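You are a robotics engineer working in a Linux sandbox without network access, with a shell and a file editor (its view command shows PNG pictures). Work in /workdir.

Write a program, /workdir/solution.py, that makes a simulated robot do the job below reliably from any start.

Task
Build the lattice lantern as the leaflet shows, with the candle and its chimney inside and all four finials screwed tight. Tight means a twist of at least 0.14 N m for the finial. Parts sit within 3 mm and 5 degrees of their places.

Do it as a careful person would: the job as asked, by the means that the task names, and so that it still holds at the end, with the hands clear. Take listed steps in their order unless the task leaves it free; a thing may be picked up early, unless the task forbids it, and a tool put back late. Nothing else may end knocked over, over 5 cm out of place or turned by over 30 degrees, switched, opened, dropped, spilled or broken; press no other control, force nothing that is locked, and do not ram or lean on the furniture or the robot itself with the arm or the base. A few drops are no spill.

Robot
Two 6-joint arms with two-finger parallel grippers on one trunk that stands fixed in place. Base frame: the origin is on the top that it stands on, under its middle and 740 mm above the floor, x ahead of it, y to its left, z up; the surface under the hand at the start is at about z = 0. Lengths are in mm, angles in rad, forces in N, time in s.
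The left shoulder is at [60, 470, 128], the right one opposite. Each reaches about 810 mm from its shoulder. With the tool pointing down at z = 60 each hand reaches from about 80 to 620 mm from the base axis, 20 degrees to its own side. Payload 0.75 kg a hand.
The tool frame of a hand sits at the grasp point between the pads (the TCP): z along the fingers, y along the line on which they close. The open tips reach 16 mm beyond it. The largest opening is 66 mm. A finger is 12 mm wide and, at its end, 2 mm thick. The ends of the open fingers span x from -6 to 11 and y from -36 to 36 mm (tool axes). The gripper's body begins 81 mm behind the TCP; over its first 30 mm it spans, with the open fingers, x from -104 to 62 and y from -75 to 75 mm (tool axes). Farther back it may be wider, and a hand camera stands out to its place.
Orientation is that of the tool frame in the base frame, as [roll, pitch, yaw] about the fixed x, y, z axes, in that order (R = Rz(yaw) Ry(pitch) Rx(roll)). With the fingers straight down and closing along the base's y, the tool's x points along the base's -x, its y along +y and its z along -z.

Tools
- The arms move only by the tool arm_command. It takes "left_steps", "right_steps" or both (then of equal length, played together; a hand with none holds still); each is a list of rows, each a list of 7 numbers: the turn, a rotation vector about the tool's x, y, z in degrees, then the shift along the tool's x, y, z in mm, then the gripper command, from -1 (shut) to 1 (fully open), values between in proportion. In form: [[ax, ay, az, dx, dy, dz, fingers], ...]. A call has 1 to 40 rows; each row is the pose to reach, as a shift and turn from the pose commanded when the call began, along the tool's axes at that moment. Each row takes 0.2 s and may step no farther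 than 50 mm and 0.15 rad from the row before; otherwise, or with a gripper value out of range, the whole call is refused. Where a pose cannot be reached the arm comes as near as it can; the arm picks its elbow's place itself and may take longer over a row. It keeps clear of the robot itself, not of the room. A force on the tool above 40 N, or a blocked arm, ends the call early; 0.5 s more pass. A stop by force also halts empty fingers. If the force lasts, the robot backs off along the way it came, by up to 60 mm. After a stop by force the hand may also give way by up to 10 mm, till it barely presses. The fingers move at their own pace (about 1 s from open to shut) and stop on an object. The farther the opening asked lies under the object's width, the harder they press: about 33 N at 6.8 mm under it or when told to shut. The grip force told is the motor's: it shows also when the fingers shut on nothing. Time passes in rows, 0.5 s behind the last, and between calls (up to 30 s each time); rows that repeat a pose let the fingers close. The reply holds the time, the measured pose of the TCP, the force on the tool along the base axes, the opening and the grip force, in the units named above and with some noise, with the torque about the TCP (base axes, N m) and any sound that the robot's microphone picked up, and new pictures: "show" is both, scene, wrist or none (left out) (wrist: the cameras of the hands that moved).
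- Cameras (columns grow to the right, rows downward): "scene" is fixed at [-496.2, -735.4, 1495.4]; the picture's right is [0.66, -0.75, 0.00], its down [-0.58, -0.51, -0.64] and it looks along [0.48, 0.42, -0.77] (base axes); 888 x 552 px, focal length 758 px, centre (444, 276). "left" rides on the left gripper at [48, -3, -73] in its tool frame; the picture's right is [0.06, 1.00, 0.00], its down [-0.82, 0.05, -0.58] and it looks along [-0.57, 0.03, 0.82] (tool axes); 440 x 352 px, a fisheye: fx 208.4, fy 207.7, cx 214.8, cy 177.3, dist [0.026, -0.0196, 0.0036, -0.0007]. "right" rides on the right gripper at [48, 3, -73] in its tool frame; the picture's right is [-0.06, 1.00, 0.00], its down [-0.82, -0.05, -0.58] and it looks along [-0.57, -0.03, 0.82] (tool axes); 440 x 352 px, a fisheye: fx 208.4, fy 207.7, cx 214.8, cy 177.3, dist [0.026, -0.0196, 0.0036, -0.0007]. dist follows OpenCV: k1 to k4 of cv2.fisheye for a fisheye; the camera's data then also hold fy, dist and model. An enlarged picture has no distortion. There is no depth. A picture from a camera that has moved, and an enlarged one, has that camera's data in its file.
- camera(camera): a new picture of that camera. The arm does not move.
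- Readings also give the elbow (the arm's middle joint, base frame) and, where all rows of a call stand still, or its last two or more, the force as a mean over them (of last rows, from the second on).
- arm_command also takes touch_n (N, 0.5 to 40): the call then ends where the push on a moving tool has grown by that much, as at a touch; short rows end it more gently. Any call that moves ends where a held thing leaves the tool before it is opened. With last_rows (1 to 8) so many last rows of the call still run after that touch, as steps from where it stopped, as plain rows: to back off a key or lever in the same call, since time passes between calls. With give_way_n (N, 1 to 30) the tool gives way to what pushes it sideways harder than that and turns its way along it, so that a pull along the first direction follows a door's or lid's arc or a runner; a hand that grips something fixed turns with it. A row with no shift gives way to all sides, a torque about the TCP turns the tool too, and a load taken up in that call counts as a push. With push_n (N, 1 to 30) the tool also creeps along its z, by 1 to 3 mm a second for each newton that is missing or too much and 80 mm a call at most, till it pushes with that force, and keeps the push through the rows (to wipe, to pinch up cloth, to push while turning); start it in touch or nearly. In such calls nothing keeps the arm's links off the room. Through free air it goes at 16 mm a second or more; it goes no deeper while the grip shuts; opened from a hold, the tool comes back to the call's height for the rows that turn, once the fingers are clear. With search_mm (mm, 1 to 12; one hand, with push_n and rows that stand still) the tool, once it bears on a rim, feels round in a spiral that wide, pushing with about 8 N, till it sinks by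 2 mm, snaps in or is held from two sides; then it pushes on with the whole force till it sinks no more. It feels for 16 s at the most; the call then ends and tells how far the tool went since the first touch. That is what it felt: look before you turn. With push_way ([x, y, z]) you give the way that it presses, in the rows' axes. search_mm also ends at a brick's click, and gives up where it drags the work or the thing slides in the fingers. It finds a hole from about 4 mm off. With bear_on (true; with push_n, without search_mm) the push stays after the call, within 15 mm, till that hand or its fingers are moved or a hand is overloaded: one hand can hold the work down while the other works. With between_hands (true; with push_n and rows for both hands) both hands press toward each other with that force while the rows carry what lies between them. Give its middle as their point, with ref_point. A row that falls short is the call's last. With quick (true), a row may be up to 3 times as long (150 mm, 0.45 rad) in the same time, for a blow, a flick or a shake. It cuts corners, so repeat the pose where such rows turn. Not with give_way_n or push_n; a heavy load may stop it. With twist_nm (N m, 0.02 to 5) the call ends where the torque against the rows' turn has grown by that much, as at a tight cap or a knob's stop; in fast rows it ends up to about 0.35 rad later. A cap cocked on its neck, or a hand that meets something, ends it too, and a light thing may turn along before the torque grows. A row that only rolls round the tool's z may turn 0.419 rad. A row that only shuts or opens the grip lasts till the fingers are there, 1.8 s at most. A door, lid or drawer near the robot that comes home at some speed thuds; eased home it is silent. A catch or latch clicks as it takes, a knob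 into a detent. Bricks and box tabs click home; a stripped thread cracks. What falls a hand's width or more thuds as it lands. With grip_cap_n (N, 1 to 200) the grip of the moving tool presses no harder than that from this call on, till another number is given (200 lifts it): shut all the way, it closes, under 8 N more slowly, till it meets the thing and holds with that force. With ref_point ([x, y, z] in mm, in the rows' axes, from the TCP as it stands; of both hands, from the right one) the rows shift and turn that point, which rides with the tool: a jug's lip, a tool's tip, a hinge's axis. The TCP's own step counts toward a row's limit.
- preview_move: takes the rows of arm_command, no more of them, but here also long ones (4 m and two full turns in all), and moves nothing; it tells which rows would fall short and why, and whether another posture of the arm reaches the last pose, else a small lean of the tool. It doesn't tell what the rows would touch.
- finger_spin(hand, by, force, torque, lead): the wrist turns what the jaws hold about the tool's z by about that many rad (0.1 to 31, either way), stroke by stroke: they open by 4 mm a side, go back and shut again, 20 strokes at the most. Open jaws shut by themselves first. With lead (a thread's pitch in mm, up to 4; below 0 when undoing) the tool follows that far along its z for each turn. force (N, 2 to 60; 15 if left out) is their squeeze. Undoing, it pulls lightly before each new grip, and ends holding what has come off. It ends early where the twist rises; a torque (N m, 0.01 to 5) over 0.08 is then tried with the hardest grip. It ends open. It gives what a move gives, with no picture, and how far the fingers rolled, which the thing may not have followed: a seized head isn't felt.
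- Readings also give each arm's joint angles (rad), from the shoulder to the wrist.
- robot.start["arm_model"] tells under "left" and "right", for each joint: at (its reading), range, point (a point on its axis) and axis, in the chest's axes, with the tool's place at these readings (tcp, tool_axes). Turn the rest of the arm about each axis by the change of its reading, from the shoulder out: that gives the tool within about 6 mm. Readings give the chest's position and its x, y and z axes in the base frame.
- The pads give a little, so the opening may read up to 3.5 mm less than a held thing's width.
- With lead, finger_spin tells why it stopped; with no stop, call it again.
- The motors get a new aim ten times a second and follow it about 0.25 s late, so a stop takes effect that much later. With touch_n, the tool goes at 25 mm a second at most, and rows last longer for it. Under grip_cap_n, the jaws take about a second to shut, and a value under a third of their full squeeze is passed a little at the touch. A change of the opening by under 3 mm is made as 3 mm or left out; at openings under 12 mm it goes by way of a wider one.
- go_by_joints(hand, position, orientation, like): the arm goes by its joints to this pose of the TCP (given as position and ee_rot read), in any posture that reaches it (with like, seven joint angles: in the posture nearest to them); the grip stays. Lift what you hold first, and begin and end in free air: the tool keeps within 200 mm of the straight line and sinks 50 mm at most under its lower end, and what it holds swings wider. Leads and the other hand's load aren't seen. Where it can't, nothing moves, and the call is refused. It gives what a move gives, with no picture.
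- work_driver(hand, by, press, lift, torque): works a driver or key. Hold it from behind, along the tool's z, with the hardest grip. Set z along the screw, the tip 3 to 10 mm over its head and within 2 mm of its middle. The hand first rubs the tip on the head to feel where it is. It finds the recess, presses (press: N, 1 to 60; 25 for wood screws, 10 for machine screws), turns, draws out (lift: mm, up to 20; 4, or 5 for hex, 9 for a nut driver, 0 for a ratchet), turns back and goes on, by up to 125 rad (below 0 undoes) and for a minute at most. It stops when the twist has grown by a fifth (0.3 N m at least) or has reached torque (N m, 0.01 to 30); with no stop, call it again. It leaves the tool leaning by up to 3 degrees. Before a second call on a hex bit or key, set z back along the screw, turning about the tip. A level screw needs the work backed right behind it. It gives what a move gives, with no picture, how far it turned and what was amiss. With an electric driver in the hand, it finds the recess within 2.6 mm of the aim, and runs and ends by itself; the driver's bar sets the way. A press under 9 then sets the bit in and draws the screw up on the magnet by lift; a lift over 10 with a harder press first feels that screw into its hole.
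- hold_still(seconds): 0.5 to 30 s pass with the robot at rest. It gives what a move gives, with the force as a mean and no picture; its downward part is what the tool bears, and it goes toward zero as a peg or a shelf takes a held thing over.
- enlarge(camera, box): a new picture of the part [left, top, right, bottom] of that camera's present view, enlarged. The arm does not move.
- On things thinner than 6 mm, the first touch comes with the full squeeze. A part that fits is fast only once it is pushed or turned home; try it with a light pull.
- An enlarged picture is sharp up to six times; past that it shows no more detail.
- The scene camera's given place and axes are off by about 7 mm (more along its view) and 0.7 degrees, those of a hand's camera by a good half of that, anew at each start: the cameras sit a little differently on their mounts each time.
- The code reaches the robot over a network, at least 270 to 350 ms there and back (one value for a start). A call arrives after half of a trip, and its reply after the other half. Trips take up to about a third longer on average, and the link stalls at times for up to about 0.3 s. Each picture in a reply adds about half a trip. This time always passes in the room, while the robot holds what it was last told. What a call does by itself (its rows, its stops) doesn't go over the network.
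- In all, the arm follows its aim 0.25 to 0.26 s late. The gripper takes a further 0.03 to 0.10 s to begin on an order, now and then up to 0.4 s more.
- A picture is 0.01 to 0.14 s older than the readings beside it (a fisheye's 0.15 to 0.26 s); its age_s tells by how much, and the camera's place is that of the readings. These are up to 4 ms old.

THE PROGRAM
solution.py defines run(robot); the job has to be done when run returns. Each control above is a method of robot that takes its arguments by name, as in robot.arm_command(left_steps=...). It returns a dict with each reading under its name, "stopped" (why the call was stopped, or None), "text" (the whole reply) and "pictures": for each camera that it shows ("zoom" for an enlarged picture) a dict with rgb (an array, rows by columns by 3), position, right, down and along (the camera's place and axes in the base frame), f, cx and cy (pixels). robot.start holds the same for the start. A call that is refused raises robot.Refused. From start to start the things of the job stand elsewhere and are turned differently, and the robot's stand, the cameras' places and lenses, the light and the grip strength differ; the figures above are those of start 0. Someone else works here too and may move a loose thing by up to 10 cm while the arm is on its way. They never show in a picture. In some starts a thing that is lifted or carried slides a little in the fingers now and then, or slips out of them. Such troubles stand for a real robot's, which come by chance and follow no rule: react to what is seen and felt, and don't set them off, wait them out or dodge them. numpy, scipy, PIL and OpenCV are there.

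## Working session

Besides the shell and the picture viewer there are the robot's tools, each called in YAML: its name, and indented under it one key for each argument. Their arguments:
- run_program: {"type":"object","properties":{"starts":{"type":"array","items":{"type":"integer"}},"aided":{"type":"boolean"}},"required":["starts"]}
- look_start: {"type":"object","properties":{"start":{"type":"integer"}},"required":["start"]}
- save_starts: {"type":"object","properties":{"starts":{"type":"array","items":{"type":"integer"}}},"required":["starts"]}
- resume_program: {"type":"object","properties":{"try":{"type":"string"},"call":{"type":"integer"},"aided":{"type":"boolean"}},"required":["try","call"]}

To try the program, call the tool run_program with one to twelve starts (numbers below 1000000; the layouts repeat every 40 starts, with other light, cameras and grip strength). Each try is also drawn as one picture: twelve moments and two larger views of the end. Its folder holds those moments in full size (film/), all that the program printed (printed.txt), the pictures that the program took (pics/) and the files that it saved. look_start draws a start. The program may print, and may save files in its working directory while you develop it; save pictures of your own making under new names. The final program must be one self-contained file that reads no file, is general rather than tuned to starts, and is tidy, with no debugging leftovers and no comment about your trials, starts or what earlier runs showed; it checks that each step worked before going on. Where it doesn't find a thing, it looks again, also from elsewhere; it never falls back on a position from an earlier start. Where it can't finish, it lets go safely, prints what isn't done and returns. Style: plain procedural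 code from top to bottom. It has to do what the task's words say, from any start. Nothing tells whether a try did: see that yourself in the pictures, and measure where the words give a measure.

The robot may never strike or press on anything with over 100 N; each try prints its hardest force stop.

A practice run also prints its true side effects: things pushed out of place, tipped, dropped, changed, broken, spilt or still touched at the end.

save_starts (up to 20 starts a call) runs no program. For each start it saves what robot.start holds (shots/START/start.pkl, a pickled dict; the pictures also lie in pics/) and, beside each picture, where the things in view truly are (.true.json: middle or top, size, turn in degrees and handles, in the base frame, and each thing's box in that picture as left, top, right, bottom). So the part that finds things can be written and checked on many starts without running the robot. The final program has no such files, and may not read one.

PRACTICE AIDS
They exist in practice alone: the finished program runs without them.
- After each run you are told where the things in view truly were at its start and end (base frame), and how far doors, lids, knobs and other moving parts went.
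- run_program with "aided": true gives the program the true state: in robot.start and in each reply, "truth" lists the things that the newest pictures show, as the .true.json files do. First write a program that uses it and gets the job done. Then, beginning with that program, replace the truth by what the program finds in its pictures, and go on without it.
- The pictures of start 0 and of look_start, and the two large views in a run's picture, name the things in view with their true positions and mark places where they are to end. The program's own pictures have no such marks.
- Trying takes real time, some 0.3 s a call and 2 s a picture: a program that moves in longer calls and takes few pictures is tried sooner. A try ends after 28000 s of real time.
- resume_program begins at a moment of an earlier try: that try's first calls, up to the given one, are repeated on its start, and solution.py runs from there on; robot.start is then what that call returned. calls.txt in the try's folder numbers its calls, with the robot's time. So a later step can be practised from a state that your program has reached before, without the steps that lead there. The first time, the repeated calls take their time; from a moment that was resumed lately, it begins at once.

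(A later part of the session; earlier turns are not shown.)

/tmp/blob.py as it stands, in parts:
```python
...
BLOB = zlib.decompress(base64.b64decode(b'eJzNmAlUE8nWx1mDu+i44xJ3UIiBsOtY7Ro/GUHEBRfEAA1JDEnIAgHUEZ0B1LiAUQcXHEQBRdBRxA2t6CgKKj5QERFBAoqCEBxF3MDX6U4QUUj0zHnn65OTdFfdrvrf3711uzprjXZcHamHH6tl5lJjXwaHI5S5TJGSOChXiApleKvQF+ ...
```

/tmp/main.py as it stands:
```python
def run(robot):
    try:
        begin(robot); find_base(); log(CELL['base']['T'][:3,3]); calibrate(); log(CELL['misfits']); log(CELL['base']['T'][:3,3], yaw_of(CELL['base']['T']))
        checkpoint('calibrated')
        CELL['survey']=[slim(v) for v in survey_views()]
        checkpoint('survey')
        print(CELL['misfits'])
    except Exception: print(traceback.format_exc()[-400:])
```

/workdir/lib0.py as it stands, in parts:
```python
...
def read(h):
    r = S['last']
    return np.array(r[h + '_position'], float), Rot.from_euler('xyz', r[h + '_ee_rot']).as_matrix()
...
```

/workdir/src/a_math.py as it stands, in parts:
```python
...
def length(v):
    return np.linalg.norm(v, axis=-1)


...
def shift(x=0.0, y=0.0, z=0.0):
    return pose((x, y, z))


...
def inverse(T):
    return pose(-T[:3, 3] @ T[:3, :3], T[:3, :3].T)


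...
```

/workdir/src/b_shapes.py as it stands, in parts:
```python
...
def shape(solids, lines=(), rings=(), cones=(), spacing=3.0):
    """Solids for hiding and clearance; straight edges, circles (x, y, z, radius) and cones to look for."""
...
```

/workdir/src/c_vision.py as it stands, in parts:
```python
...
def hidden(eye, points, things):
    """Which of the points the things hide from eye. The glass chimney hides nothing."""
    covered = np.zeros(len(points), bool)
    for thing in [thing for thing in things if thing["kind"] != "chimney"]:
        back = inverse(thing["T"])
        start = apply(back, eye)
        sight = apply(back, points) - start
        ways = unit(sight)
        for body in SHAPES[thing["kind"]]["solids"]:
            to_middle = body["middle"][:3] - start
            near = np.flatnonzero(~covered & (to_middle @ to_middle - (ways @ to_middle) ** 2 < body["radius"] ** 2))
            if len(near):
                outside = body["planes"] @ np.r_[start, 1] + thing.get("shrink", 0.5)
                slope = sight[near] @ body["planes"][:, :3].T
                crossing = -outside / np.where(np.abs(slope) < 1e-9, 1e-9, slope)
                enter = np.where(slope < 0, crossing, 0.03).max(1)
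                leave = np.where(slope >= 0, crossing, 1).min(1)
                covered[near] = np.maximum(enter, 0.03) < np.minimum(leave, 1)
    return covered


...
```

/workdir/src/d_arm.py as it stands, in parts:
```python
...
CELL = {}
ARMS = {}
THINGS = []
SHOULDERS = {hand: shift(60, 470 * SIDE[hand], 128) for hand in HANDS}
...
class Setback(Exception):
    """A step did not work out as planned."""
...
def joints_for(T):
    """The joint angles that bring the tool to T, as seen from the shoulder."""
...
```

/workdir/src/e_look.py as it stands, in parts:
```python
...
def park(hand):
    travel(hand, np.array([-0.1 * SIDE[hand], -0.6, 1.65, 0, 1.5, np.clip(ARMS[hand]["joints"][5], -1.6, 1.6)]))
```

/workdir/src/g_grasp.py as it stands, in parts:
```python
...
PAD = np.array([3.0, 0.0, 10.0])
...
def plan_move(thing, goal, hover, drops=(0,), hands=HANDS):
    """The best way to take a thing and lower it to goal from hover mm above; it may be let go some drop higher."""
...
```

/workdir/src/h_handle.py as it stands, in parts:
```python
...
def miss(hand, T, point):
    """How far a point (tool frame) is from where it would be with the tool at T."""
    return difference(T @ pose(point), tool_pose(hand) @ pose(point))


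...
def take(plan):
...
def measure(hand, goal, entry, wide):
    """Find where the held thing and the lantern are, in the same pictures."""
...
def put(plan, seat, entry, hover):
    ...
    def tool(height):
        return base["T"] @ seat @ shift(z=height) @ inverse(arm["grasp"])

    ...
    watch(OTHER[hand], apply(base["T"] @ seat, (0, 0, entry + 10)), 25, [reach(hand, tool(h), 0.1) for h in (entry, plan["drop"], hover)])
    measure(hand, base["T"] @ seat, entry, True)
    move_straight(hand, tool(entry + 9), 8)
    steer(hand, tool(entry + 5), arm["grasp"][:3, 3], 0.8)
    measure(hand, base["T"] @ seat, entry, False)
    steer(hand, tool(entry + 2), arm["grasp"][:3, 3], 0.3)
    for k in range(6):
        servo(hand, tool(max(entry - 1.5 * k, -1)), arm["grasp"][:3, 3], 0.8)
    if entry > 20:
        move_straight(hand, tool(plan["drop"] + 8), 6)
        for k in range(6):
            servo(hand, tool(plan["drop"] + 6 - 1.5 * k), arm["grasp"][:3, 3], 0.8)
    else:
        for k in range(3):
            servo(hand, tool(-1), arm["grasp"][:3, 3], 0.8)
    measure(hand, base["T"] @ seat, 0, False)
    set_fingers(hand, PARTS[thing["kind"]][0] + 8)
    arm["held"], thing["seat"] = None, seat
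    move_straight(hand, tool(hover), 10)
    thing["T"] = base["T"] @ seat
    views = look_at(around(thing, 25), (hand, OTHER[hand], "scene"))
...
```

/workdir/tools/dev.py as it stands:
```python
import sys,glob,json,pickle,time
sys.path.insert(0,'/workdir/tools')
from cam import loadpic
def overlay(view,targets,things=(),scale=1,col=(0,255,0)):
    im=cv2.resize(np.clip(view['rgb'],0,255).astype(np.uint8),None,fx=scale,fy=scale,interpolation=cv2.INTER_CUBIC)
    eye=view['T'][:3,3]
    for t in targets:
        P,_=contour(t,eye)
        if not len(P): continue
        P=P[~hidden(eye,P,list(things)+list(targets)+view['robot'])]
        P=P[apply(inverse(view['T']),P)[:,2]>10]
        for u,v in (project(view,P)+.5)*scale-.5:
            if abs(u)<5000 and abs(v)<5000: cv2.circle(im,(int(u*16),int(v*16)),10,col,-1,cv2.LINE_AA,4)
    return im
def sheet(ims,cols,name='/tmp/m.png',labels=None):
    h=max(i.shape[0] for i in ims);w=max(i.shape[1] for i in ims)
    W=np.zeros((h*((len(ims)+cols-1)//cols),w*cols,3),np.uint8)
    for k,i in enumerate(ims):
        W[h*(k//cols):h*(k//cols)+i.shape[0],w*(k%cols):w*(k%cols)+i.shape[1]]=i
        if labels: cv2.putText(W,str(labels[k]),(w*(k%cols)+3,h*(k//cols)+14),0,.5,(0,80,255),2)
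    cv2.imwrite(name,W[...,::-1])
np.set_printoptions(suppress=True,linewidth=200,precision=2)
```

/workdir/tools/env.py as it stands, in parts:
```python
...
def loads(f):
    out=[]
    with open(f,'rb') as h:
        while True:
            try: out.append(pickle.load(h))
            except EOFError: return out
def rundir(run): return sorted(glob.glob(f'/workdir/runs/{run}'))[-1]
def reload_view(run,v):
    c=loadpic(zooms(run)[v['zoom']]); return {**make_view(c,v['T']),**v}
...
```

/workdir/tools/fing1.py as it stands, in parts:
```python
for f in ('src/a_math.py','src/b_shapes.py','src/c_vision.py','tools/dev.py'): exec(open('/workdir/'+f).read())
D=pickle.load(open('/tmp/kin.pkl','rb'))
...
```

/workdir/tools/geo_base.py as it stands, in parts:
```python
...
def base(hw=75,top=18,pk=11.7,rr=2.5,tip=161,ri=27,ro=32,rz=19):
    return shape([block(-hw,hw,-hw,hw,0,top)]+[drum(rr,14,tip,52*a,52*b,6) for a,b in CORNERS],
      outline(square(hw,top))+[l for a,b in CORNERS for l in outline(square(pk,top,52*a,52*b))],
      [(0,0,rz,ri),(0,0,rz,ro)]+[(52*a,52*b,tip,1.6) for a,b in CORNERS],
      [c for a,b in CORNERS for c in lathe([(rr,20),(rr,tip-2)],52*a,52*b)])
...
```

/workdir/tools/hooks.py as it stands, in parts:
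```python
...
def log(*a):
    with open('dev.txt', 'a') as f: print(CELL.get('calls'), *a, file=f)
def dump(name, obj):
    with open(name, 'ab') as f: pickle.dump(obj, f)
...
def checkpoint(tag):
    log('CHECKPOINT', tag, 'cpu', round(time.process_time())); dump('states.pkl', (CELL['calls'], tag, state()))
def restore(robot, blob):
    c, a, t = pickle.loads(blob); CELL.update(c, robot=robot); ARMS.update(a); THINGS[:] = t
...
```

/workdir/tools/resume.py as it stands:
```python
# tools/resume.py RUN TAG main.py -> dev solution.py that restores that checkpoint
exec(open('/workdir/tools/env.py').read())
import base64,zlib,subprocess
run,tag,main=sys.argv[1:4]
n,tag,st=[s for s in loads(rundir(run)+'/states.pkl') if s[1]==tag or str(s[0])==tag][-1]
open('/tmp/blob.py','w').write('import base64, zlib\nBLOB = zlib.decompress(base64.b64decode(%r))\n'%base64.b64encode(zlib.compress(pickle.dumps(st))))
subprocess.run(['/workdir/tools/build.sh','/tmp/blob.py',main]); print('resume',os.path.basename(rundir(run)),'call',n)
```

```bash
cd /workdir && cat runs/014_start3/dev.txt | sed 's/  */ /g; s/\[ /[/g' | cut -c1-190
cat > tools/show.py <<'E'
# tools/show.py RUN call [call..]  -> overlays of the fits made at those calls
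exec(open('/workdir/tools/env.py').read())
run=sys.argv[1]; F=loads(rundir(run)+'/fits.pkl'); ims=[]; L=[]
for c in sys.argv[2:]:
    f=[f for f in F if f['call']==int(c)][-1]
    for v in f['views'][:4]:
        V=reload_view(run,v); sc=520/V['rgb'].shape[0]; im=overlay(V,f['targets'] if not os.environ.get('RAW') else [],f['things'],sc)
        w=im.shape[1]; im=im[:,max(0,w//2-260):w//2+260]; ims.append(im); L.append('%s %s'%(v['camera'],v['call']))
sheet(ims,3 if len(ims)!=4 else 2,labels=L)
E
```

```text
65 PLAN cup right 10 0 -16.845017359372875
68 fit cup 0.73 | r67 0.76/313 s68 0.67/181 | [0.2 0.3 0. 0.1 -0.1 -0. ] [-0.1 -0.1 -0.2 0. 0. -0. ]
70 servo [1.1 -1.7 -2.7] -> [0.1 -1.5 -0.2 -0.3 0.1 -0.1] z 40.7 lead [-5 -2 -1 0 5 -2] F [-1 0 5]
71 servo [0.1 -1.5 -0.2] -> [-1. 0. 1.6 0.2 -0.1 -0.1] z 38.9 lead [-2 -8 1 1 3 2] F [-2 -5 2]
73 servo [-0.4 -1.5 -4.2] -> [-0.2 -0.7 -0.7 0.1 -0.1 0.1] z 25.3 lead [2 -5 8 -5 -13 3] F [0 0 4]
74 servo [-0.2 -0.7 -0.7] -> [0.1 0.1 0.4 0.1 -0.2 0.1] z 24.2 lead [3 -5 5 -6 -10 4] F [1 3 5]
75 fingers right (0, 20) 59.2 19.3 
81 fit cup 0.69 base 0.72 | r79 0.63/300 l80 0.75/289 s81 0.75/411 | [0.1 0.1 0.3 0.4 -0.1 -0. ] [-0.1 -0. 0. 0. 0. 0. ]
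83 servo [-2.1 0.1 -1.9] -> [-1. 0.6 0.2 0. -0.1 0.2] z 42.8 lead [3 -9 -2 -2 -2 -1] F [3 2 4]
84 servo [-1. 0.6 0.2] -> [-0.4 0. 0.2 0. -0. -0. ] z 42.8 lead [3 -9 -3 -2 0 1] F [1 2 3]
87 fit cup 0.80 base 0.77 | r85 0.58/10 l86 0.81/95 s87 0.76/340 | [-0.2 0. -0.3 0. 0.2 -0. ] [0.1 0.1 0. 0. 0. 0. ]
88 servo [-0.1 0.1 -2.5] -> [0.4 -0.3 -1. 0.1 -0.2 -0.1] z 41.0 lead [3 -10 5 -3 -8 2] F [0 -1 3]
89 servo [0.4 -0.3 -1. ] -> [0.4 -0.3 -1. 0.1 -0.2 -0.1] z 41.0 lead [2 -10 7 -4 -11 3] F [0 -1 2]
90 servo [0.4 -0.3 -1. ] -> [-0.1 0.9 1.1 0.3 -0. -0.2] z 38.9 lead [3 -10 3 -1 -9 6] F [2 3 5]
91 servo [-0.1 0.9 1.1] -> [0.6 -0.1 2.2 0.2 -0. 0.1] z 37.8 lead [1 -11 -3 1 -3 0] F [2 2 3]
92 servo [0.6 -0.1 2.2] -> [0.3 -0.1 0.4 0.3 -0. 0.1] z 39.6 lead [-1 -11 -8 3 -3 -4] F [-10 -17 -2]
93 servo [0.3 -0.1 0.4] -> [0.2 -0.2 -0. 0.3 -0. 0.1] z 40.0 lead [-2 -11 -8 5 -3 -6] F [-10 -17 -3]
94 servo [0.2 -0.2 -2. ] -> [0.6 -0.4 -1.3 0.1 -0.2 -0.1] z 39.3 lead [-2 -11 2 2 -10 -5] F [3 3 4]
95 servo [0.6 -0.4 -2.8] -> [0.5 -0.2 -1.5 -0. -0.1 0. ] z 38.0 lead [-2 -10 2 0 -12 -5] F [-1 0 4]
96 servo [0.5 -0.2 -3. ] -> [-0.2 -0.2 0.3 -0.1 -0. -0.1] z 34.7 lead [-2 -6 0 -2 -7 -1] F [2 2 6]
97 servo [-0.2 -0.2 -1.2] -> [-0.7 -0.7 -1.2 -0.3 0.1 -0.1] z 34.7 lead [0 -3 0 -3 -4 2] F [1 2 6]
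98 servo [-0.7 -0.7 -1.7] -> [-0.6 -0.7 -1.6 -0.3 0.1 -0.2] z 34.6 lead [1 -1 1 -5 -3 7] F [-9 -12 2]
99 servo [-0.6 -0.7 -1.6] -> [-0.6 -0.7 -1.6 -0.3 0.1 -0.2] z 34.6 lead [2 0 2 -6 -1 11] F [0 -2 6]
100 servo [-0.6 -0.7 -1.6] -> [-0.7 -0.5 -1.2 -0.1 0.3 0.1] z 34.2 lead [1 1 3 -2 0 6] F [-3 -7 8]
101 servo [-0.7 -0.5 -1.2] -> [-0.7 -0.5 -1.2 -0.1 0.3 0.2] z 34.2 lead [0 2 3 1 2 0] F [-5 -8 8]
102 servo [-0.7 -0.5 -1.2] -> [-0.7 -0.5 -1.2 -0.1 0.3 0.2] z 34.2 lead [0 3 4 5 3 -5] F [2 4 9]
105 fit cup 0.74 base 0.74 | r103 0.00/0 l104 0.78/148 s105 0.72/316 | [-0.1 -0.3 0.1 -0.2 0.1 -0. ] [-0.2 -0. 0. 0. 0. -0. ]
106 fingers right (68,) 65.6 0.1 
110 fit base 0.72 cup 0.71 | r108 0.72/529 l109 0.73/208 s110 0.70/537 | [0.5 0.1 0.1 0.1 0.3 0. ] [0. -0.2 0. 0. 0. 0. ]
110 RESULT cup [0.53 0.06 0.11 0.12 0.31 0. ]
111 CHECKPOINT cup cpu 3
111 PLAN candle right -10 0 -11.242288857445867
114 fit candle 0.72 | r113 0.71/107 s114 0.67/21 | [-0.1 -0.2 -0.1 0.1 -0.5 0.1] [0. 0. 0.2 -0. 0. 0. ]
116 servo [-1. -0.8 -4.1] -> [0.2 -0. -1.1 -0.1 0. -0.1] z 77.1 lead [8 -1 2 -9 -9 9] F [2 1 6]
118 servo [1.1 -1.6 -3.8] -> [0.8 -0.8 -0.9 -0. 0. -0.3] z 60.9 lead [-2 -1 1 -1 -9 4] F [-1 0 5]
119 servo [0.8 -0.8 -0.9] -> [0.1 -0.1 -0. -0. 0. 0.1] z 60.0 lead [-2 -1 0 -1 -7 1] F [2 3 5]
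120 fingers right (0, 15) 30.8 13.0 
126 fit candle 0.73 base 0.72 cup 0.70 | r124 0.71/724 l125 0.75/322 s126 0.70/506 | [0.5 0.3 1.6 0.7 0.1 0. ] [0.1 0.1 0. 0. 0. 0. ]
128 servo [0.7 0.1 3.4] -> [-0.4 0.5 7.3 0.5 -0.2 0.1] z 43.7 lead [-1 -47 -4 1 0 -3] F [11 18 1]
129 servo [-0.4 0.5 7.3] -> [-0.1 1.4 7.4 0.7 -0.4 0.1] z 43.6 lead [0 -55 -5 1 -1 -3] F [3 4 -7]
130 servo [-0.1 1.4 7.4] -> [0.1 0.4 2.5 0.2 -0.2 0.1] z 48.5 lead [1 -54 -6 0 0 -4] F [4 6 -5]
133 fit candle 0.62 base 0.66 cup 0.58 | r131 0.58/412 l132 0.63/261 s133 0.67/489 | [0. 0.2 0. 0.2 -0. -0. ] [-0.3 -0.1 0. 0. 0. 0. ]
134 servo [-0.2 -0.1 -2.5] -> [-0.9 -0.5 -2.6 -0.2 0.1 -0.2] z 48.6 lead [2 -52 4 -1 -4 2] F [14 21 2]
135 servo [-0.9 -0.5 -4.1] -> [-1. -0.1 -1.8 -0.2 0.2 -0.2] z 46.3 lead [3 -47 2 0 -4 6] F [12 20 2]
136 servo [-1. -0.1 -3.3] -> [0.2 0.5 -0. -0. -0.1 -0.1] z 43.0 lead [3 -40 -4 -1 -2 7] F [10 17 2]
137 servo [0.2 0.5 -1.5] -> [-0.1 0.5 -1.1 -0. -0. 0.1] z 42.6 lead [4 -33 -6 -2 -3 6] F [7 12 2]
138 servo [-0.1 0.5 -2.6] -> [-0.5 -0. -2.6 -0.2 0.1 -0. ] z 42.6 lead [4 -23 -3 -2 -6 8] F [-4 -8 -3]
139 servo [-0.5 -0. -4.1] -> [-1. -0.2 -4.1 -0.2 0.2 0.4] z 42.6 lead [4 -12 4 1 -11 0] F [-4 -7 1]
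140 servo [-1. -0.2 -6.6] -> [-0.8 -1.1 -2.5 -0.2 0.3 0.1] z 38.5 lead [3 -3 6 5 -8 -5] F [6 9 13]
141 servo [-0.8 -1.1 -2.5] -> [-0.9 -1.6 -2.4 -0.4 0.2 -0.2] z 38.4 lead [3 -2 8 3 -6 0] F [1 1 8]
142 servo [-0.9 -1.6 -2.4] -> [-0.8 -1.7 -2.3 -0.4 0.2 -0.2] z 38.3 lead [3 0 10 2 -3 5] F [-3 -6 8]
145 fit candle 0.67 base 0.71 cup 0.61 | r143 0.67/372 l144 0.66/221 s145 0.67/462 | [-0.1 -0.1 -0. -0.1 0. 0. ] [0.2 0.2 0. 0. 0. -0. ]
146 fingers right (40,) 39.6 0.0 
150 fit base 0.73 cup 0.55 candle 0.67 | r148 0.67/588 l149 0.69/176 s150 0.66/518 | [0.1 0.6 -0.4 -0.2 0.2 0. ] [0.2 0. 0. 0. 0. -0.1]
150 RESULT candle [0.12 0.61 -0.45 -0.24 0.22 0.01]
151 CHECKPOINT candle cpu 5
151 PLAN chimney right 20 0 -1.7386721315760147
154 fit chimney 0.33 | r153 0.27/239 s154 0.43/109 | [0.6 0.6 0. -0.2 -0. 0. ] [0.1 0.1 0. 0. -0. -0. ]
156 servo [-2.8 -0.5 -4. ] -> [-1. -0.1 -0.8 0.1 0.3 0.1] z 121.3 lead [3 -1 5 3 -4 0] F [1 -1 7]
158 servo [-1.8 -1.6 -3.1] -> [-0.9 -0.7 -1.1 -0.3 0.1 -0. ] z 105.6 lead [3 -3 8 1 -6 0] F [0 0 6]
159 servo [-0.9 -0.7 -1.1] -> [0.1 -0.4 -0. -0.2 -0.1 -0. ] z 104.5 lead [3 -4 7 -1 -6 3] F [0 0 6]
160 fingers right (0, 15) 50.8 12.4 
166 fit chimney 0.57 base 0.63 cup 0.55 candle 0.61 | r164 0.58/867 l165 0.68/133 s166 0.66/302 | [0.2 0.2 -0.7 0.3 -0.4 0. ] [0. -0.1 0. 0. 0. 0. ]
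168 servo [1. -1. -1.8] -> [0.4 -0.2 0.2 0.1 -0. 0.1] z 56.8 lead [0 -25 -3 0 -3 0] F [0 2 -1]
171 fit chimney 0.57 base 0.64 cup 0.51 candle 0.63 | r169 0.57/765 l170 0.61/139 s171 0.69/302 | [0. -0. 0.3 -0.1 -0. -0. ] [-0. 0.1 0. 0. 0. 0. ]
172 servo [0.3 0.1 -3.1] -> [0.7 0.9 -0.4 0.4 -0.1 0.2] z 54.4 lead [-1 -27 3 2 -12 -4] F [5 10 3]
173 servo [0.7 0.9 -0.4] -> [1.2 0.7 0.5 0.3 -0.3 0.1] z 53.5 lead [-1 -25 -1 -1 -11 -4] F [5 11 3]
174 servo [1.2 0.7 0.5] -> [1. 0.9 0.5 0.3 -0.2 -0.2] z 53.5 lead [-2 -25 -2 -2 -13 1] F [1 3 0]
175 servo [1. 0.9 0.5] -> [-0.6 -0. 0.1 0.1 0.2 0.2] z 53.9 lead [-3 -25 -3 4 -10 -5] F [2 6 2]
176 servo [-0.6 -0. 0.1] -> [0.2 -0.6 0.2 0.1 -0.1 0.2] z 53.8 lead [-3 -26 -3 2 -10 -8] F [3 7 2]
177 servo [0.2 -0.6 0.2] -> [0.2 -0.6 0.2 0.1 -0.1 0.2] z 53.8 lead [-4 -26 -4 3 -8 -11] F [3 8 2]
178 servo [0.2 -0.6 -1.8] -> [-0.1 -0.6 -0.1 0.1 0.1 -0.2] z 52.1 lead [-4 -26 -2 3 -4 -7] F [5 11 4]
179 servo [-0.1 -0.6 -1.6] -> [0.5 -0.8 -1.1 -0.1 -0.2 -0.3] z 51.6 lead [-3 -25 1 -3 -4 0] F [4 10 3]
180 servo [0.5 -0.8 -2.6] -> [-0.6 -0.3 -2.4 -0.1 -0.2 0.2] z 51.4 lead [0 -25 9 -5 -14 2] F [3 5 4]
181 servo [-0.6 -0.3 -3.9] -> [-0.3 1.1 -0.4 0. -0.2 0.3] z 47.9 lead [2 -23 4 -6 -13 0] F [4 8 4]
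182 servo [-0.3 1.1 -1.9] -> [-0.3 0.1 0.9 -0.2 -0.2 0. ] z 45.1 lead [4 -20 -2 -10 -5 2] F [5 8 5]
183 servo [-0.3 0.1 -0.6] -> [-0.1 1.4 1.5 0.3 0.3 -0.2] z 43.0 lead [2 -16 -10 -2 0 1] F [3 5 3]
184 servo [-0.1 1.4 -7. ] -> [1.3 1.1 -1.9 0.1 -0.1 -0.3] z 37.9 lead [2 -1 -5 -5 -5 7] F [-2 -1 3]
185 servo [1.3 1.1 -1.9] -> [-0.3 -0.5 -2.1 -0.2 0.2 0.1] z 38.1 lead [1 1 -5 -2 -6 3] F [0 0 5]
186 servo [-0.3 -0.5 -2.1] -> [-0.5 -0.6 -2. -0.2 0.2 0.1] z 38.0 lead [0 3 -3 0 -6 0] F [-2 -4 6]
189 fit chimney 0.00 base 0.62 cup 0.51 candle 0.65 | r187 0.55/620 l188 0.60/146 s189 0.73/243 | [0. 0. 0. 0. 0. 0.] [0.1 0. 0. 0. 0. -0. ]
190 fingers right (60,) 59.6 0.1 
194 fit base 0.65 cup 0.49 candle 0.59 chimney 0.53 | r192 0.55/741 l193 0.61/148 s194 0.65/344 | [0.3 0. -1. -0.3 0.4 -0. ] [-0.1 -0. 0. 0. 0. 0.1]
194 RESULT chimney [0.33 0.02 -1.04 -0.33 0.39 -0. ]
195 CHECKPOINT chimney cpu 8
```

```bash
cd /workdir && python3 tools/show.py 014_start3 87 189 194
```

```text
(no output)
```

View /tmp/m.png

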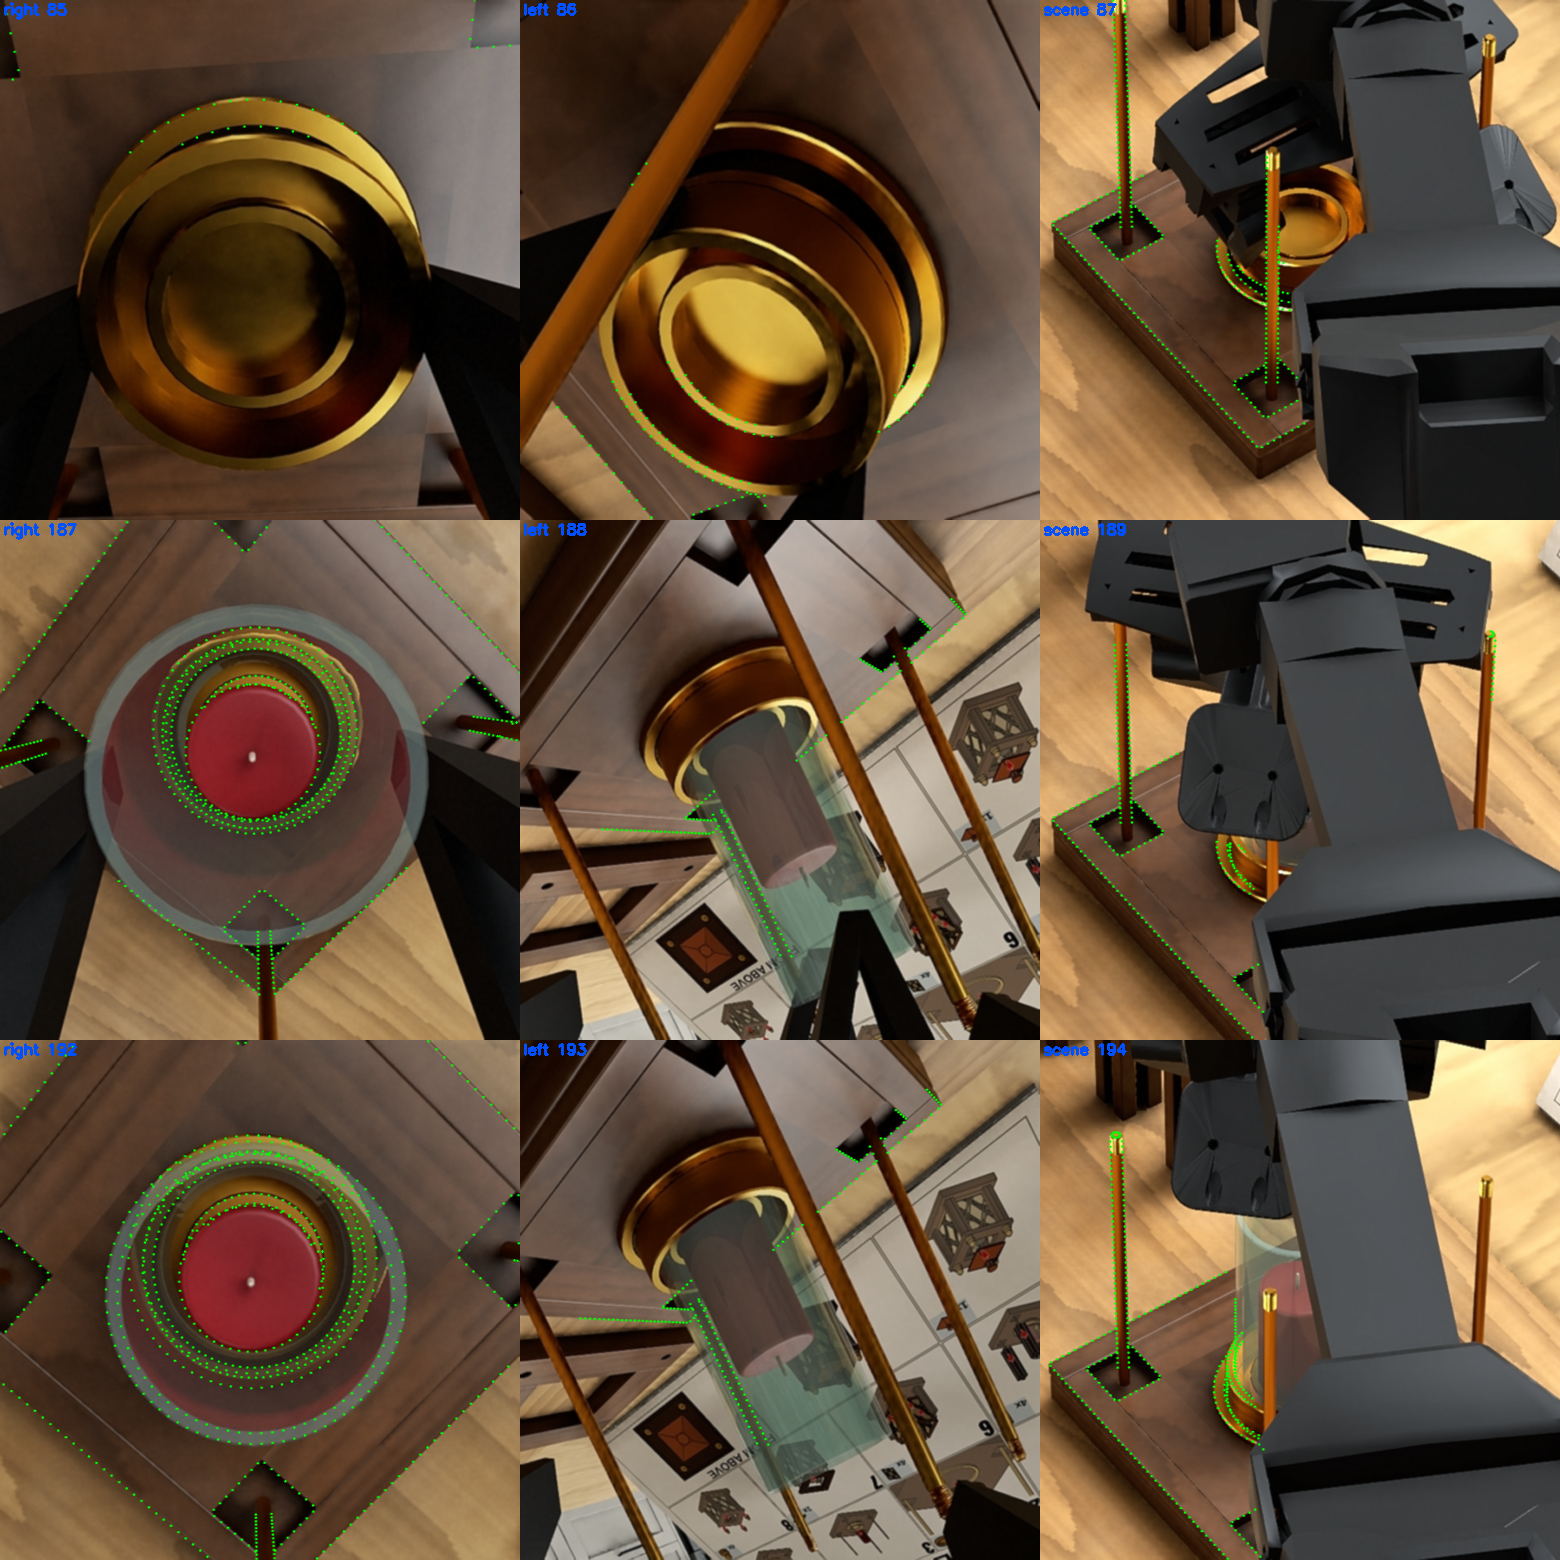

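```bash
cd /workdir && python3 - <<'E'
p='src/c_vision.py'; s=open(p).read()
s=s.replace('''                enter = np.where(slope < 0, crossing, 0.03).max(1)
                leave = np.where(slope >= 0, crossing, 1).min(1)
                covered[near] = np.maximum(enter, 0.03) < np.minimum(leave, 1)''','''                enter = np.where(slope < 0, crossing, 0).max(1)
                leave = np.where(slope >= 0, crossing, 1).min(1)
                covered[near] = np.maximum(enter, 22 / length(sight[near])) < np.minimum(leave, 1)''')
open(p,'w').write(s)
E
cat >> tools/hooks.py <<'E'
_send = send
def send(poses, **k):
    J = lambda h, T: joints_for(inverse(SHOULDERS[h]) @ T)
    pre = {h: (ARMS[h]['joints'], J(h, ARMS[h]['command'])) for h in poses}
    r = _send(poses, **k)
    for h in poses: dump('moves.pkl', dict(call=CELL['calls'], hand=h, q0=pre[h][0], c0=pre[h][1], rows=[J(h, T) for T in poses[h][-4:]], n=len(poses[h]), q1=ARMS[h]['joints'], held=ARMS[h]['held'] and ARMS[h]['held']['kind']))
    return r
E
cat > /tmp/m1.py <<'E'
def run(robot):
    try:
        restore(robot, BLOB); base=CELL['base']
        steps=[('post',shift(x,y,18),144,160,(0,10,20,30)) for x,y in ((52,-52),(-52,-52),(52,52),(-52,52))]
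        park('right')
        for kind,seat,entry,hover,drops in steps:
            plan=max([plan_move(th,base['T']@seat,hover,drops) for th in THINGS if th['kind']==kind and 'seat' not in th],key=lambda p:p['merit'])
            log('PLAN',kind,plan['hand'],plan['tilt'],plan['drop'],plan['merit'])
            seat=inverse(base['T'])@plan['end']
            take(plan); put(plan,seat,entry,hover); checkpoint(kind)
    except Exception: print(traceback.format_exc()[-600:])
E
python3 - <<'E'
p='/workdir/src/h_handle.py'; s=open(p).read()
s=s.replace('''    if entry > 20:
''','''    if entry > 20:
        if miss(hand, tool(entry), PAD)[2] < 3:
            measure(hand, base["T"] @ seat, entry, False)
            raise Setback("blocked")
''')
open(p,'w').write(s)
E
python3 tools/resume.py 014_start3 chimney /tmp/m1.py
```

```text
resume 014_start3 call 195
```

resume_program:
  try: "014_start3"
  call: 195

```text
start 3: the program ran to its end; ended at 668 s after 212 calls; force stops 0; side effects: none; picture: runs/015_start3/film.png
truly, at the start (base frame, mm): grooved post middle [380.0, 325.0, 75.0], turned -90.0 degrees; lattice panel middle [240.0, 295.0, 71.0], turned 0.0 degrees; grooved post middle [380.0, 270.0, 75.0], turned -90.0 degrees; lattice panel middle [240.0, 250.0, 71.0], turned 0.0 degrees; grooved post middle [380.0, 215.0, 75.0], turned -90.0 degrees; lattice panel middle [240.0, 205.0, 71.0], turned 0.0 degrees; grooved post middle [380.0, 160.0, 75.0], turned -90.0 degrees; lattice panel middle [240.0, 160.0, 71.0], turned 0.0 degrees; candle cup middle [170.0, -141.0, 21.0], turned 124.0 degrees; pillar candle middle [246.0, -158.0, 42.0], turned -104.0 degrees; chimney middle [241.0, -341.0, 65.0], turned 109.0 degrees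; top frame middle [396.0, -176.0, 18.0], turned -172.0 degrees; copper hood middle [393.0, -340.0, 38.0], turned 112.0 degrees; finial middle [136.0, -8.0, 9.0], turned -170.0 degrees; finial middle [123.0, -271.0, 9.0], turned 176.0 degrees; finial middle [122.0, -319.0, 9.0], turned 15.0 degrees
truly, at the end (base frame, mm): grooved post middle [377.0, -46.0, 97.0], turned -84.0 degrees; lattice panel middle [240.0, 295.0, 71.0], turned 0.0 degrees; grooved post middle [274.0, -42.0, 91.0], turned -91.0 degrees; lattice panel middle [240.0, 250.0, 71.0], turned 0.0 degrees; grooved post middle [380.0, 58.0, 96.0], turned -91.0 degrees; lattice panel middle [240.0, 205.0, 71.0], turned 0.0 degrees; grooved post middle [276.0, 62.0, 96.0], turned 89.0 degrees; lattice panel middle [240.0, 160.0, 71.0], turned 0.0 degrees; candle cup middle [327.0, 8.0, 43.0], turned -87.0 degrees; pillar candle middle [327.0, 9.0, 68.0], turned -75.0 degrees; chimney middle [327.0, 9.0, 91.0], turned -58.0 degrees; top frame middle [396.0, -176.0, 18.0], turned -172.0 degrees; copper hood middle [393.0, -340.0, 38.0], turned 112.0 degrees; finial middle [136.0, -8.0, 9.0], turned -170.0 degrees; finial middle [162.0, -218.0, 21.0], turned -119.0 degrees; lantern base middle [327.0, 8.0, 93.0], turned -92.0 degrees
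```

```bash
cd /workdir && cat > tools/dv.sh <<'E'
#!/bin/bash
cat /workdir/runs/$1/dev.txt | sed 's/  */ /g; s/\[ /[/g; s/ \]/]/g; s/-0\. /0 /g; s/-0\.\]/0]/g; s/\. / /g; s/\.\]/]/g; s/\b0\././g' | cut -c1-${2:-190}
E
chmod +x tools/dv.sh; tools/dv.sh 015_start3 | head -75
```

```text
196 PLAN post left 50 20 -18.016817467439502
199 fit post .70 | l198 .64/195 s199 .72/391 | [.4 -.2 -.3 .2 -.1 -.7] [-.5 0 .2 0 0 0]
201 servo [-.8 -.6 -5.8] -> [-.7 -.5 -1.5 -.1 .2 -.3] z 144.7 lead [1 8 0 -7 0 7] F [1 0 6]
203 servo [-2.1 -1.2 -2.3] -> [-.9 -1 .3 -.3 -.1 -.4] z 126.9 lead [-2 3 4 -11 -3 11] F [3 2 6]
204 servo [-.9 -1 .3] -> [-.9 -.3 1.6 0 0 -.1] z 125.7 lead [-2 -2 4 -8 1 5] F [0 0 4]
205 servo [-.9 -.3 1.6] -> [-.7 -.3 1.5 0 0 0] z 125.8 lead [-2 -3 0 -8 5 3] F [1 0 3]
206 fingers left (0, 33) 20.8 32.8 
212 fit post .70 base .67 cup .52 candle .29 chimney .34 | l210 .55/410 r211 .71/423 s212 .69/569 | [.5 .6 .2 -.4 -.1 .4] [-.1 -.2 0 0 0 -.1]
214 servo [-2.8 .9 -8.4] -> [-.1 2 -3.6 .2 -.1 .2] z 182.6 lead [-1 -16 23 -8 -14 8] F [2 -4 6]
215 servo [-.1 2 -3.6] -> [1.1 .4 4.2 -.3 -.5 .4] z 174.8 lead [-1 -15 4 1 -6 -5] F [5 -6 7]
216 servo [1.1 .4 4.2] -> [.5 -.1 5 -.4 -.4 .1] z 174.0 lead [-2 -14 -19 4 4 -9] F [-3 4 -2]
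217 servo [.5 -.1 5] -> [.3 -.5 4 -.5 -.6 -.1] z 175.0 lead [-1 -16 -22 2 6 -3] F [-11 11 -11]
218 servo [.3 -.5 4] -> [.2 -.5 1 -.4 -.3 .2] z 178.0 lead [-2 -15 -21 3 3 -5] F [-13 12 -11]
221 fit post .71 base .69 cup .50 candle .41 chimney .32 | l219 .55/425 r220 .72/435 s221 .70/561 | [0 .1 0 .1 0 .1] [.1 -.1 0 0 0 0]
222 servo [.3 -.9 -2] -> [.3 -.8 -2.2 -.5 -.2 .4] z 178.2 lead [-2 -16 -7 0 -8 -3] F [-3 3 -1]
223 servo [.3 -.8 -2.2] -> [-1.5 .4 .2 -.3 -.1 -.1] z 175.8 lead [-2 -14 -9 -2 4 -3] F [6 -5 5]
224 servo [-1.5 .4 .2] -> [-1.4 .4 .2 -.3 -.1 -.1] z 175.8 lead [-1 -14 -12 -4 8 -1] F [-2 2 -1]
225 servo [-1.4 .4 .2] -> [.4 -1 .7 -.6 -.3 .1] z 175.3 lead [-1 -14 -10 -8 2 4] F [-5 4 -3]
226 servo [.4 -1 .7] -> [1.1 -1.3 .9 -.7 -.4 .3] z 175.1 lead [0 -16 -7 -11 -7 7] F [-9 8 -7]
227 servo [1.1 -1.3 .9] -> [0 1.3 -.6 -.1 -.1 .4] z 176.6 lead [1 -15 -10 -5 -1 -2] F [4 -6 4]
228 servo [0 1.3 -2.6] -> [-.2 1.9 -.2 .1 -.3 0] z 174.2 lead [1 -13 -13 1 10 -4] F [8 -10 7]
229 servo [-.2 1.9 -1.7] -> [.2 1.3 -1.7 0 -.4 .3] z 174.2 lead [0 -14 -8 8 8 -6] F [-6 5 -3]
230 servo [.2 1.3 -3.2] -> [.2 1.3 -3.2 0 -.4 .3] z 174.2 lead [-1 -14 2 12 6 -6] F [6 -6 8]
231 servo [.2 1.3 -4.7] -> [-.7 -2.3 4.5 -1.1 -.3 -.1] z 165.0 lead [0 -42 6 -4 -9 7] F [17 -17 8]
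232 servo [-.7 -2.3 3] -> [-.9 -1.5 2.7 -.7 0 -.1] z 165.3 lead [1 -45 7 -10 -11 9] F [15 -16 7]
233 servo [-.9 -1.5 1.2] -> [-1 -.6 .7 -.5 -.1 0] z 165.8 lead [2 -46 8 -14 -10 11] F [16 -16 10]
235 servo [-4 13.6 -59.7] -> [3.1 -11.2 33 -3 -1.2 .4] z 23.0 lead [1 6 -5 9 7 -9] F [4 -6 6]
236 servo [3.1 -11.2 31.5] -> [2.5 -9.2 19 -2 -.9 0] z 35.5 lead [-1 -44 -30 -6 8 -5] F [-2 2 -10]
237 servo [2.5 -9.2 17.5] -> [.3 -3.5 5.1 -.9 -.2 0] z 47.9 lead [-2 -45 -26 -14 4 4] F [-1 2 -10]
238 servo [.3 -3.5 3.6] -> [-.5 -.1 -1.2 -.3 0 .2] z 52.7 lead [-1 -46 -17 -20 -1 10] F [-2 3 -10]
239 servo [-.5 -.1 -2.7] -> [-.7 2.4 -5.1 .5 .1 .3] z 55.1 lead [-2 -44 -2 -10 -6 1] F [14 -14 2]
240 servo [-.7 2.4 -6.6] -> [-.6 2.5 -2.1 .6 .2 -.2] z 50.6 lead [0 -39 -6 1 4 -7] F [16 -15 0]
243 fit post .37 base .52 cup .62 candle .52 chimney .46 | l241 .21/229 r242 .56/695 s243 .37/556 | [-.2 -.3 0 -.4 0 .3] [1.2 -.8 0 0 0 -1.2]
244 fingers left (30,) 30.0 .1 
248 fit base .62 post .66 cup .48 candle .53 chimney .47 | l246 .60/281 r247 .58/483 s248 .66/593 | [.1 -.4 4 0 0 6.8] [-.4 -.6 0 0 0 -.1]
248 RESULT post [.14 -.46 4.04 .01 -.05 6.76]
249 CHECKPOINT post cpu 4
249 PLAN post left 40 0 -7.816332554779282
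252 fit post .71 | l251 .67/125 s252 .71/391 | [.3 -.2 -.2 .1 -.1 -.7] [-.4 0 0 0 0 0]
254 servo [-1.8 -1 -3.3] -> [-1.1 .2 .1 0 0 -.3] z 143.2 lead [0 -3 2 -5 3 9] F [-2 1 4]
256 servo [-1.5 -.2 -4.3] -> [-.9 -.5 -1.7 -.1 .3 -.1] z 129.1 lead [-1 0 5 -7 -5 5] F [2 1 6]
257 servo [-.9 -.5 -1.7] -> [0 -.7 -.4 -.1 .3 -.1] z 127.7 lead [-2 3 1 -8 -1 3] F [2 0 6]
258 fingers left (0, 33) 20.8 33.2 
264 fit post .72 base .66 post .70 cup .43 candle .48 chimney .37 | l262 .63/169 r263 .65/499 s264 .63/1819 | [.3 .4 -1.9 -.7 -.1 -.1] [.4 .2 0 0 0 0]
266 servo [.5 .7 -4.3] -> [-.2 1 -1 .1 0 0] z 180.0 lead [-2 -10 0 -2 -2 -3] F [3 -5 7]
267 servo [-.2 1 -1] -> [-.2 1.1 -.6 .1 0 0] z 179.6 lead [-2 -10 0 0 1 -4] F [2 -5 8]
268 servo [-.2 1.1 -.6] -> [-.8 .2 .6 -.2 .1 0] z 178.4 lead [-1 -10 0 -4 2 -4] F [-1 2 0]
269 servo [-.8 .2 .6] -> [.5 -1.3 1.4 -.5 -.1 0] z 177.6 lead [1 -11 -3 -8 -2 0] F [-6 12 -8]
270 servo [.5 -1.3 1.4] -> [2.2 -1.8 1.6 -.6 -.3 .1] z 177.4 lead [3 -9 -8 -8 -7 3] F [-8 15 -9]
271 servo [2.2 -1.8 1.6] -> [1.1 -.7 .2 -.3 -.2 .1] z 178.8 lead [3 -10 -6 -7 -11 3] F [-6 10 -5]
274 fit post .72 base .67 post .70 cup .42 candle .48 chimney .36 | l272 .65/153 r273 .66/504 s274 .63/1823 | [0 0 -.1 0 .1 -.1] [.1 0 0 0 0 0]
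275 servo [1.3 -.7 -2.7] -> [-.3 2.1 -3.1 .3 0 .2] z 179.1 lead [3 -10 3 -3 -5 -2] F [2 -5 7]
276 servo [-.3 2.1 -3.1] -> [-.1 1.3 1.3 0 -.2 -.1] z 174.7 lead [3 -9 -6 -2 5 -1] F [4 -7 7]
277 servo [-.1 1.3 1.3] -> [.2 1.2 1.6 -.1 -.3 -.1] z 174.4 lead [3 -9 -16 2 10 -1] F [-3 7 -5]
278 servo [.2 1.2 1.6] -> [-.6 -2.1 1.3 -.7 -.1 0] z 174.7 lead [3 -11 -11 -5 0 3] F [-10 15 -12]
279 servo [-.6 -2.1 1.3] -> [-1.3 -.9 -2 -.4 .1 0] z 178.0 lead [3 -11 -4 -10 -6 5] F [-5 8 -3]
280 servo [-1.3 -.9 -2] -> [-.7 .9 -1.9 0 0 .1] z 177.9 lead [3 -10 1 -7 -4 2] F [-4 8 -4]
281 servo [-.7 .9 -3.9] -> [-1.3 .7 -3.7 0 .1 .1] z 177.7 lead [2 -10 7 -8 -7 2] F [1 -4 8]
282 servo [-1.3 .7 -5.2] -> [0 .6 -2.6 -.1 -.3 .1] z 175.1 lead [0 -10 10 -4 -11 3] F [2 -3 6]
283 servo [0 .6 -4.1] -> [.2 0 1 -.4 -.4 .2] z 170.0 lead [-2 -10 4 2 -8 -3] F [2 -5 8]
284 servo [.2 0 -.5] -> [0 -.1 .1 -.4 -.4 .2] z 169.4 lead [-4 -10 1 6 -7 -5] F [2 -6 7]
285 servo [0 -.1 -1.4] -> [-.5 .1 1 -.6 -.2 -.2] z 167.0 lead [-1 -11 -1 -2 -4 2] F [4 -6 8]
286 servo [-.5 .1 -.5] -> [-.6 .9 .9 0 .1 -.3] z 165.6 lead [1 -29 -7 -4 2 4] F [11 -17 11]
288 servo [-.7 1.5 -4.8] -> [-1 1.2 -1 .2 .2 0] z 37.0 lead [1 -3 4 -2 -4 1] F [1 -4 6]
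289 servo [-1 1.2 -2.5] -> [-.8 1.4 -.6 .3 .2 0] z 35.1 lead [1 -4 3 2 2 -5] F [1 -5 6]
290 servo [-.8 1.4 -2.1] -> [.4 -.3 .4 -.1 -.1 0] z 32.6 lead [1 -5 3 1 -2 -3] F [-4 2 2]
291 servo [.4 -.3 -1.1] -> [-.7 -.4 .3 -.1 .1 -.2] z 31.2 lead [2 -5 1 -4 0 3] F [2 -6 6]
292 servo [-.7 -.4 -1.2] -> [-.7 -.4 -1 -.1 .1 -.1] z 31.0 lead [2 -3 3 -9 -1 7] F [2 -2 5]
293 servo [-.7 -.4 -2.5] -> [.4 .1 .6 -.1 -.2 .1] z 27.9 lead [1 -7 5 -3 -7 2] F [2 -3 5]
296 fit post .36 base .62 post .71 cup .56 candle .46 chimney .37 | l294 .18/123 r295 .50/797 s296 .56/1404 | [0 .1 0 .1 .1 -.1] [0 .1 0 0 0 0]
297 fingers left (30,) 30.0 .0 
301 fit base .67 post .70 post .70 cup .57 candle .48 chimney .35 | l299 .62/179 r300 .63/829 s301 .63/1733 | [.3 .2 -1.9 0 0 .1] [-.2 0 0 0 0 -.1]
301 RESULT post [.29 .24 -1.94 .03 .02 .06]
302 CHECKPOINT post cpu 7
302 PLAN post left 35 0 -6.9343547577846225
```

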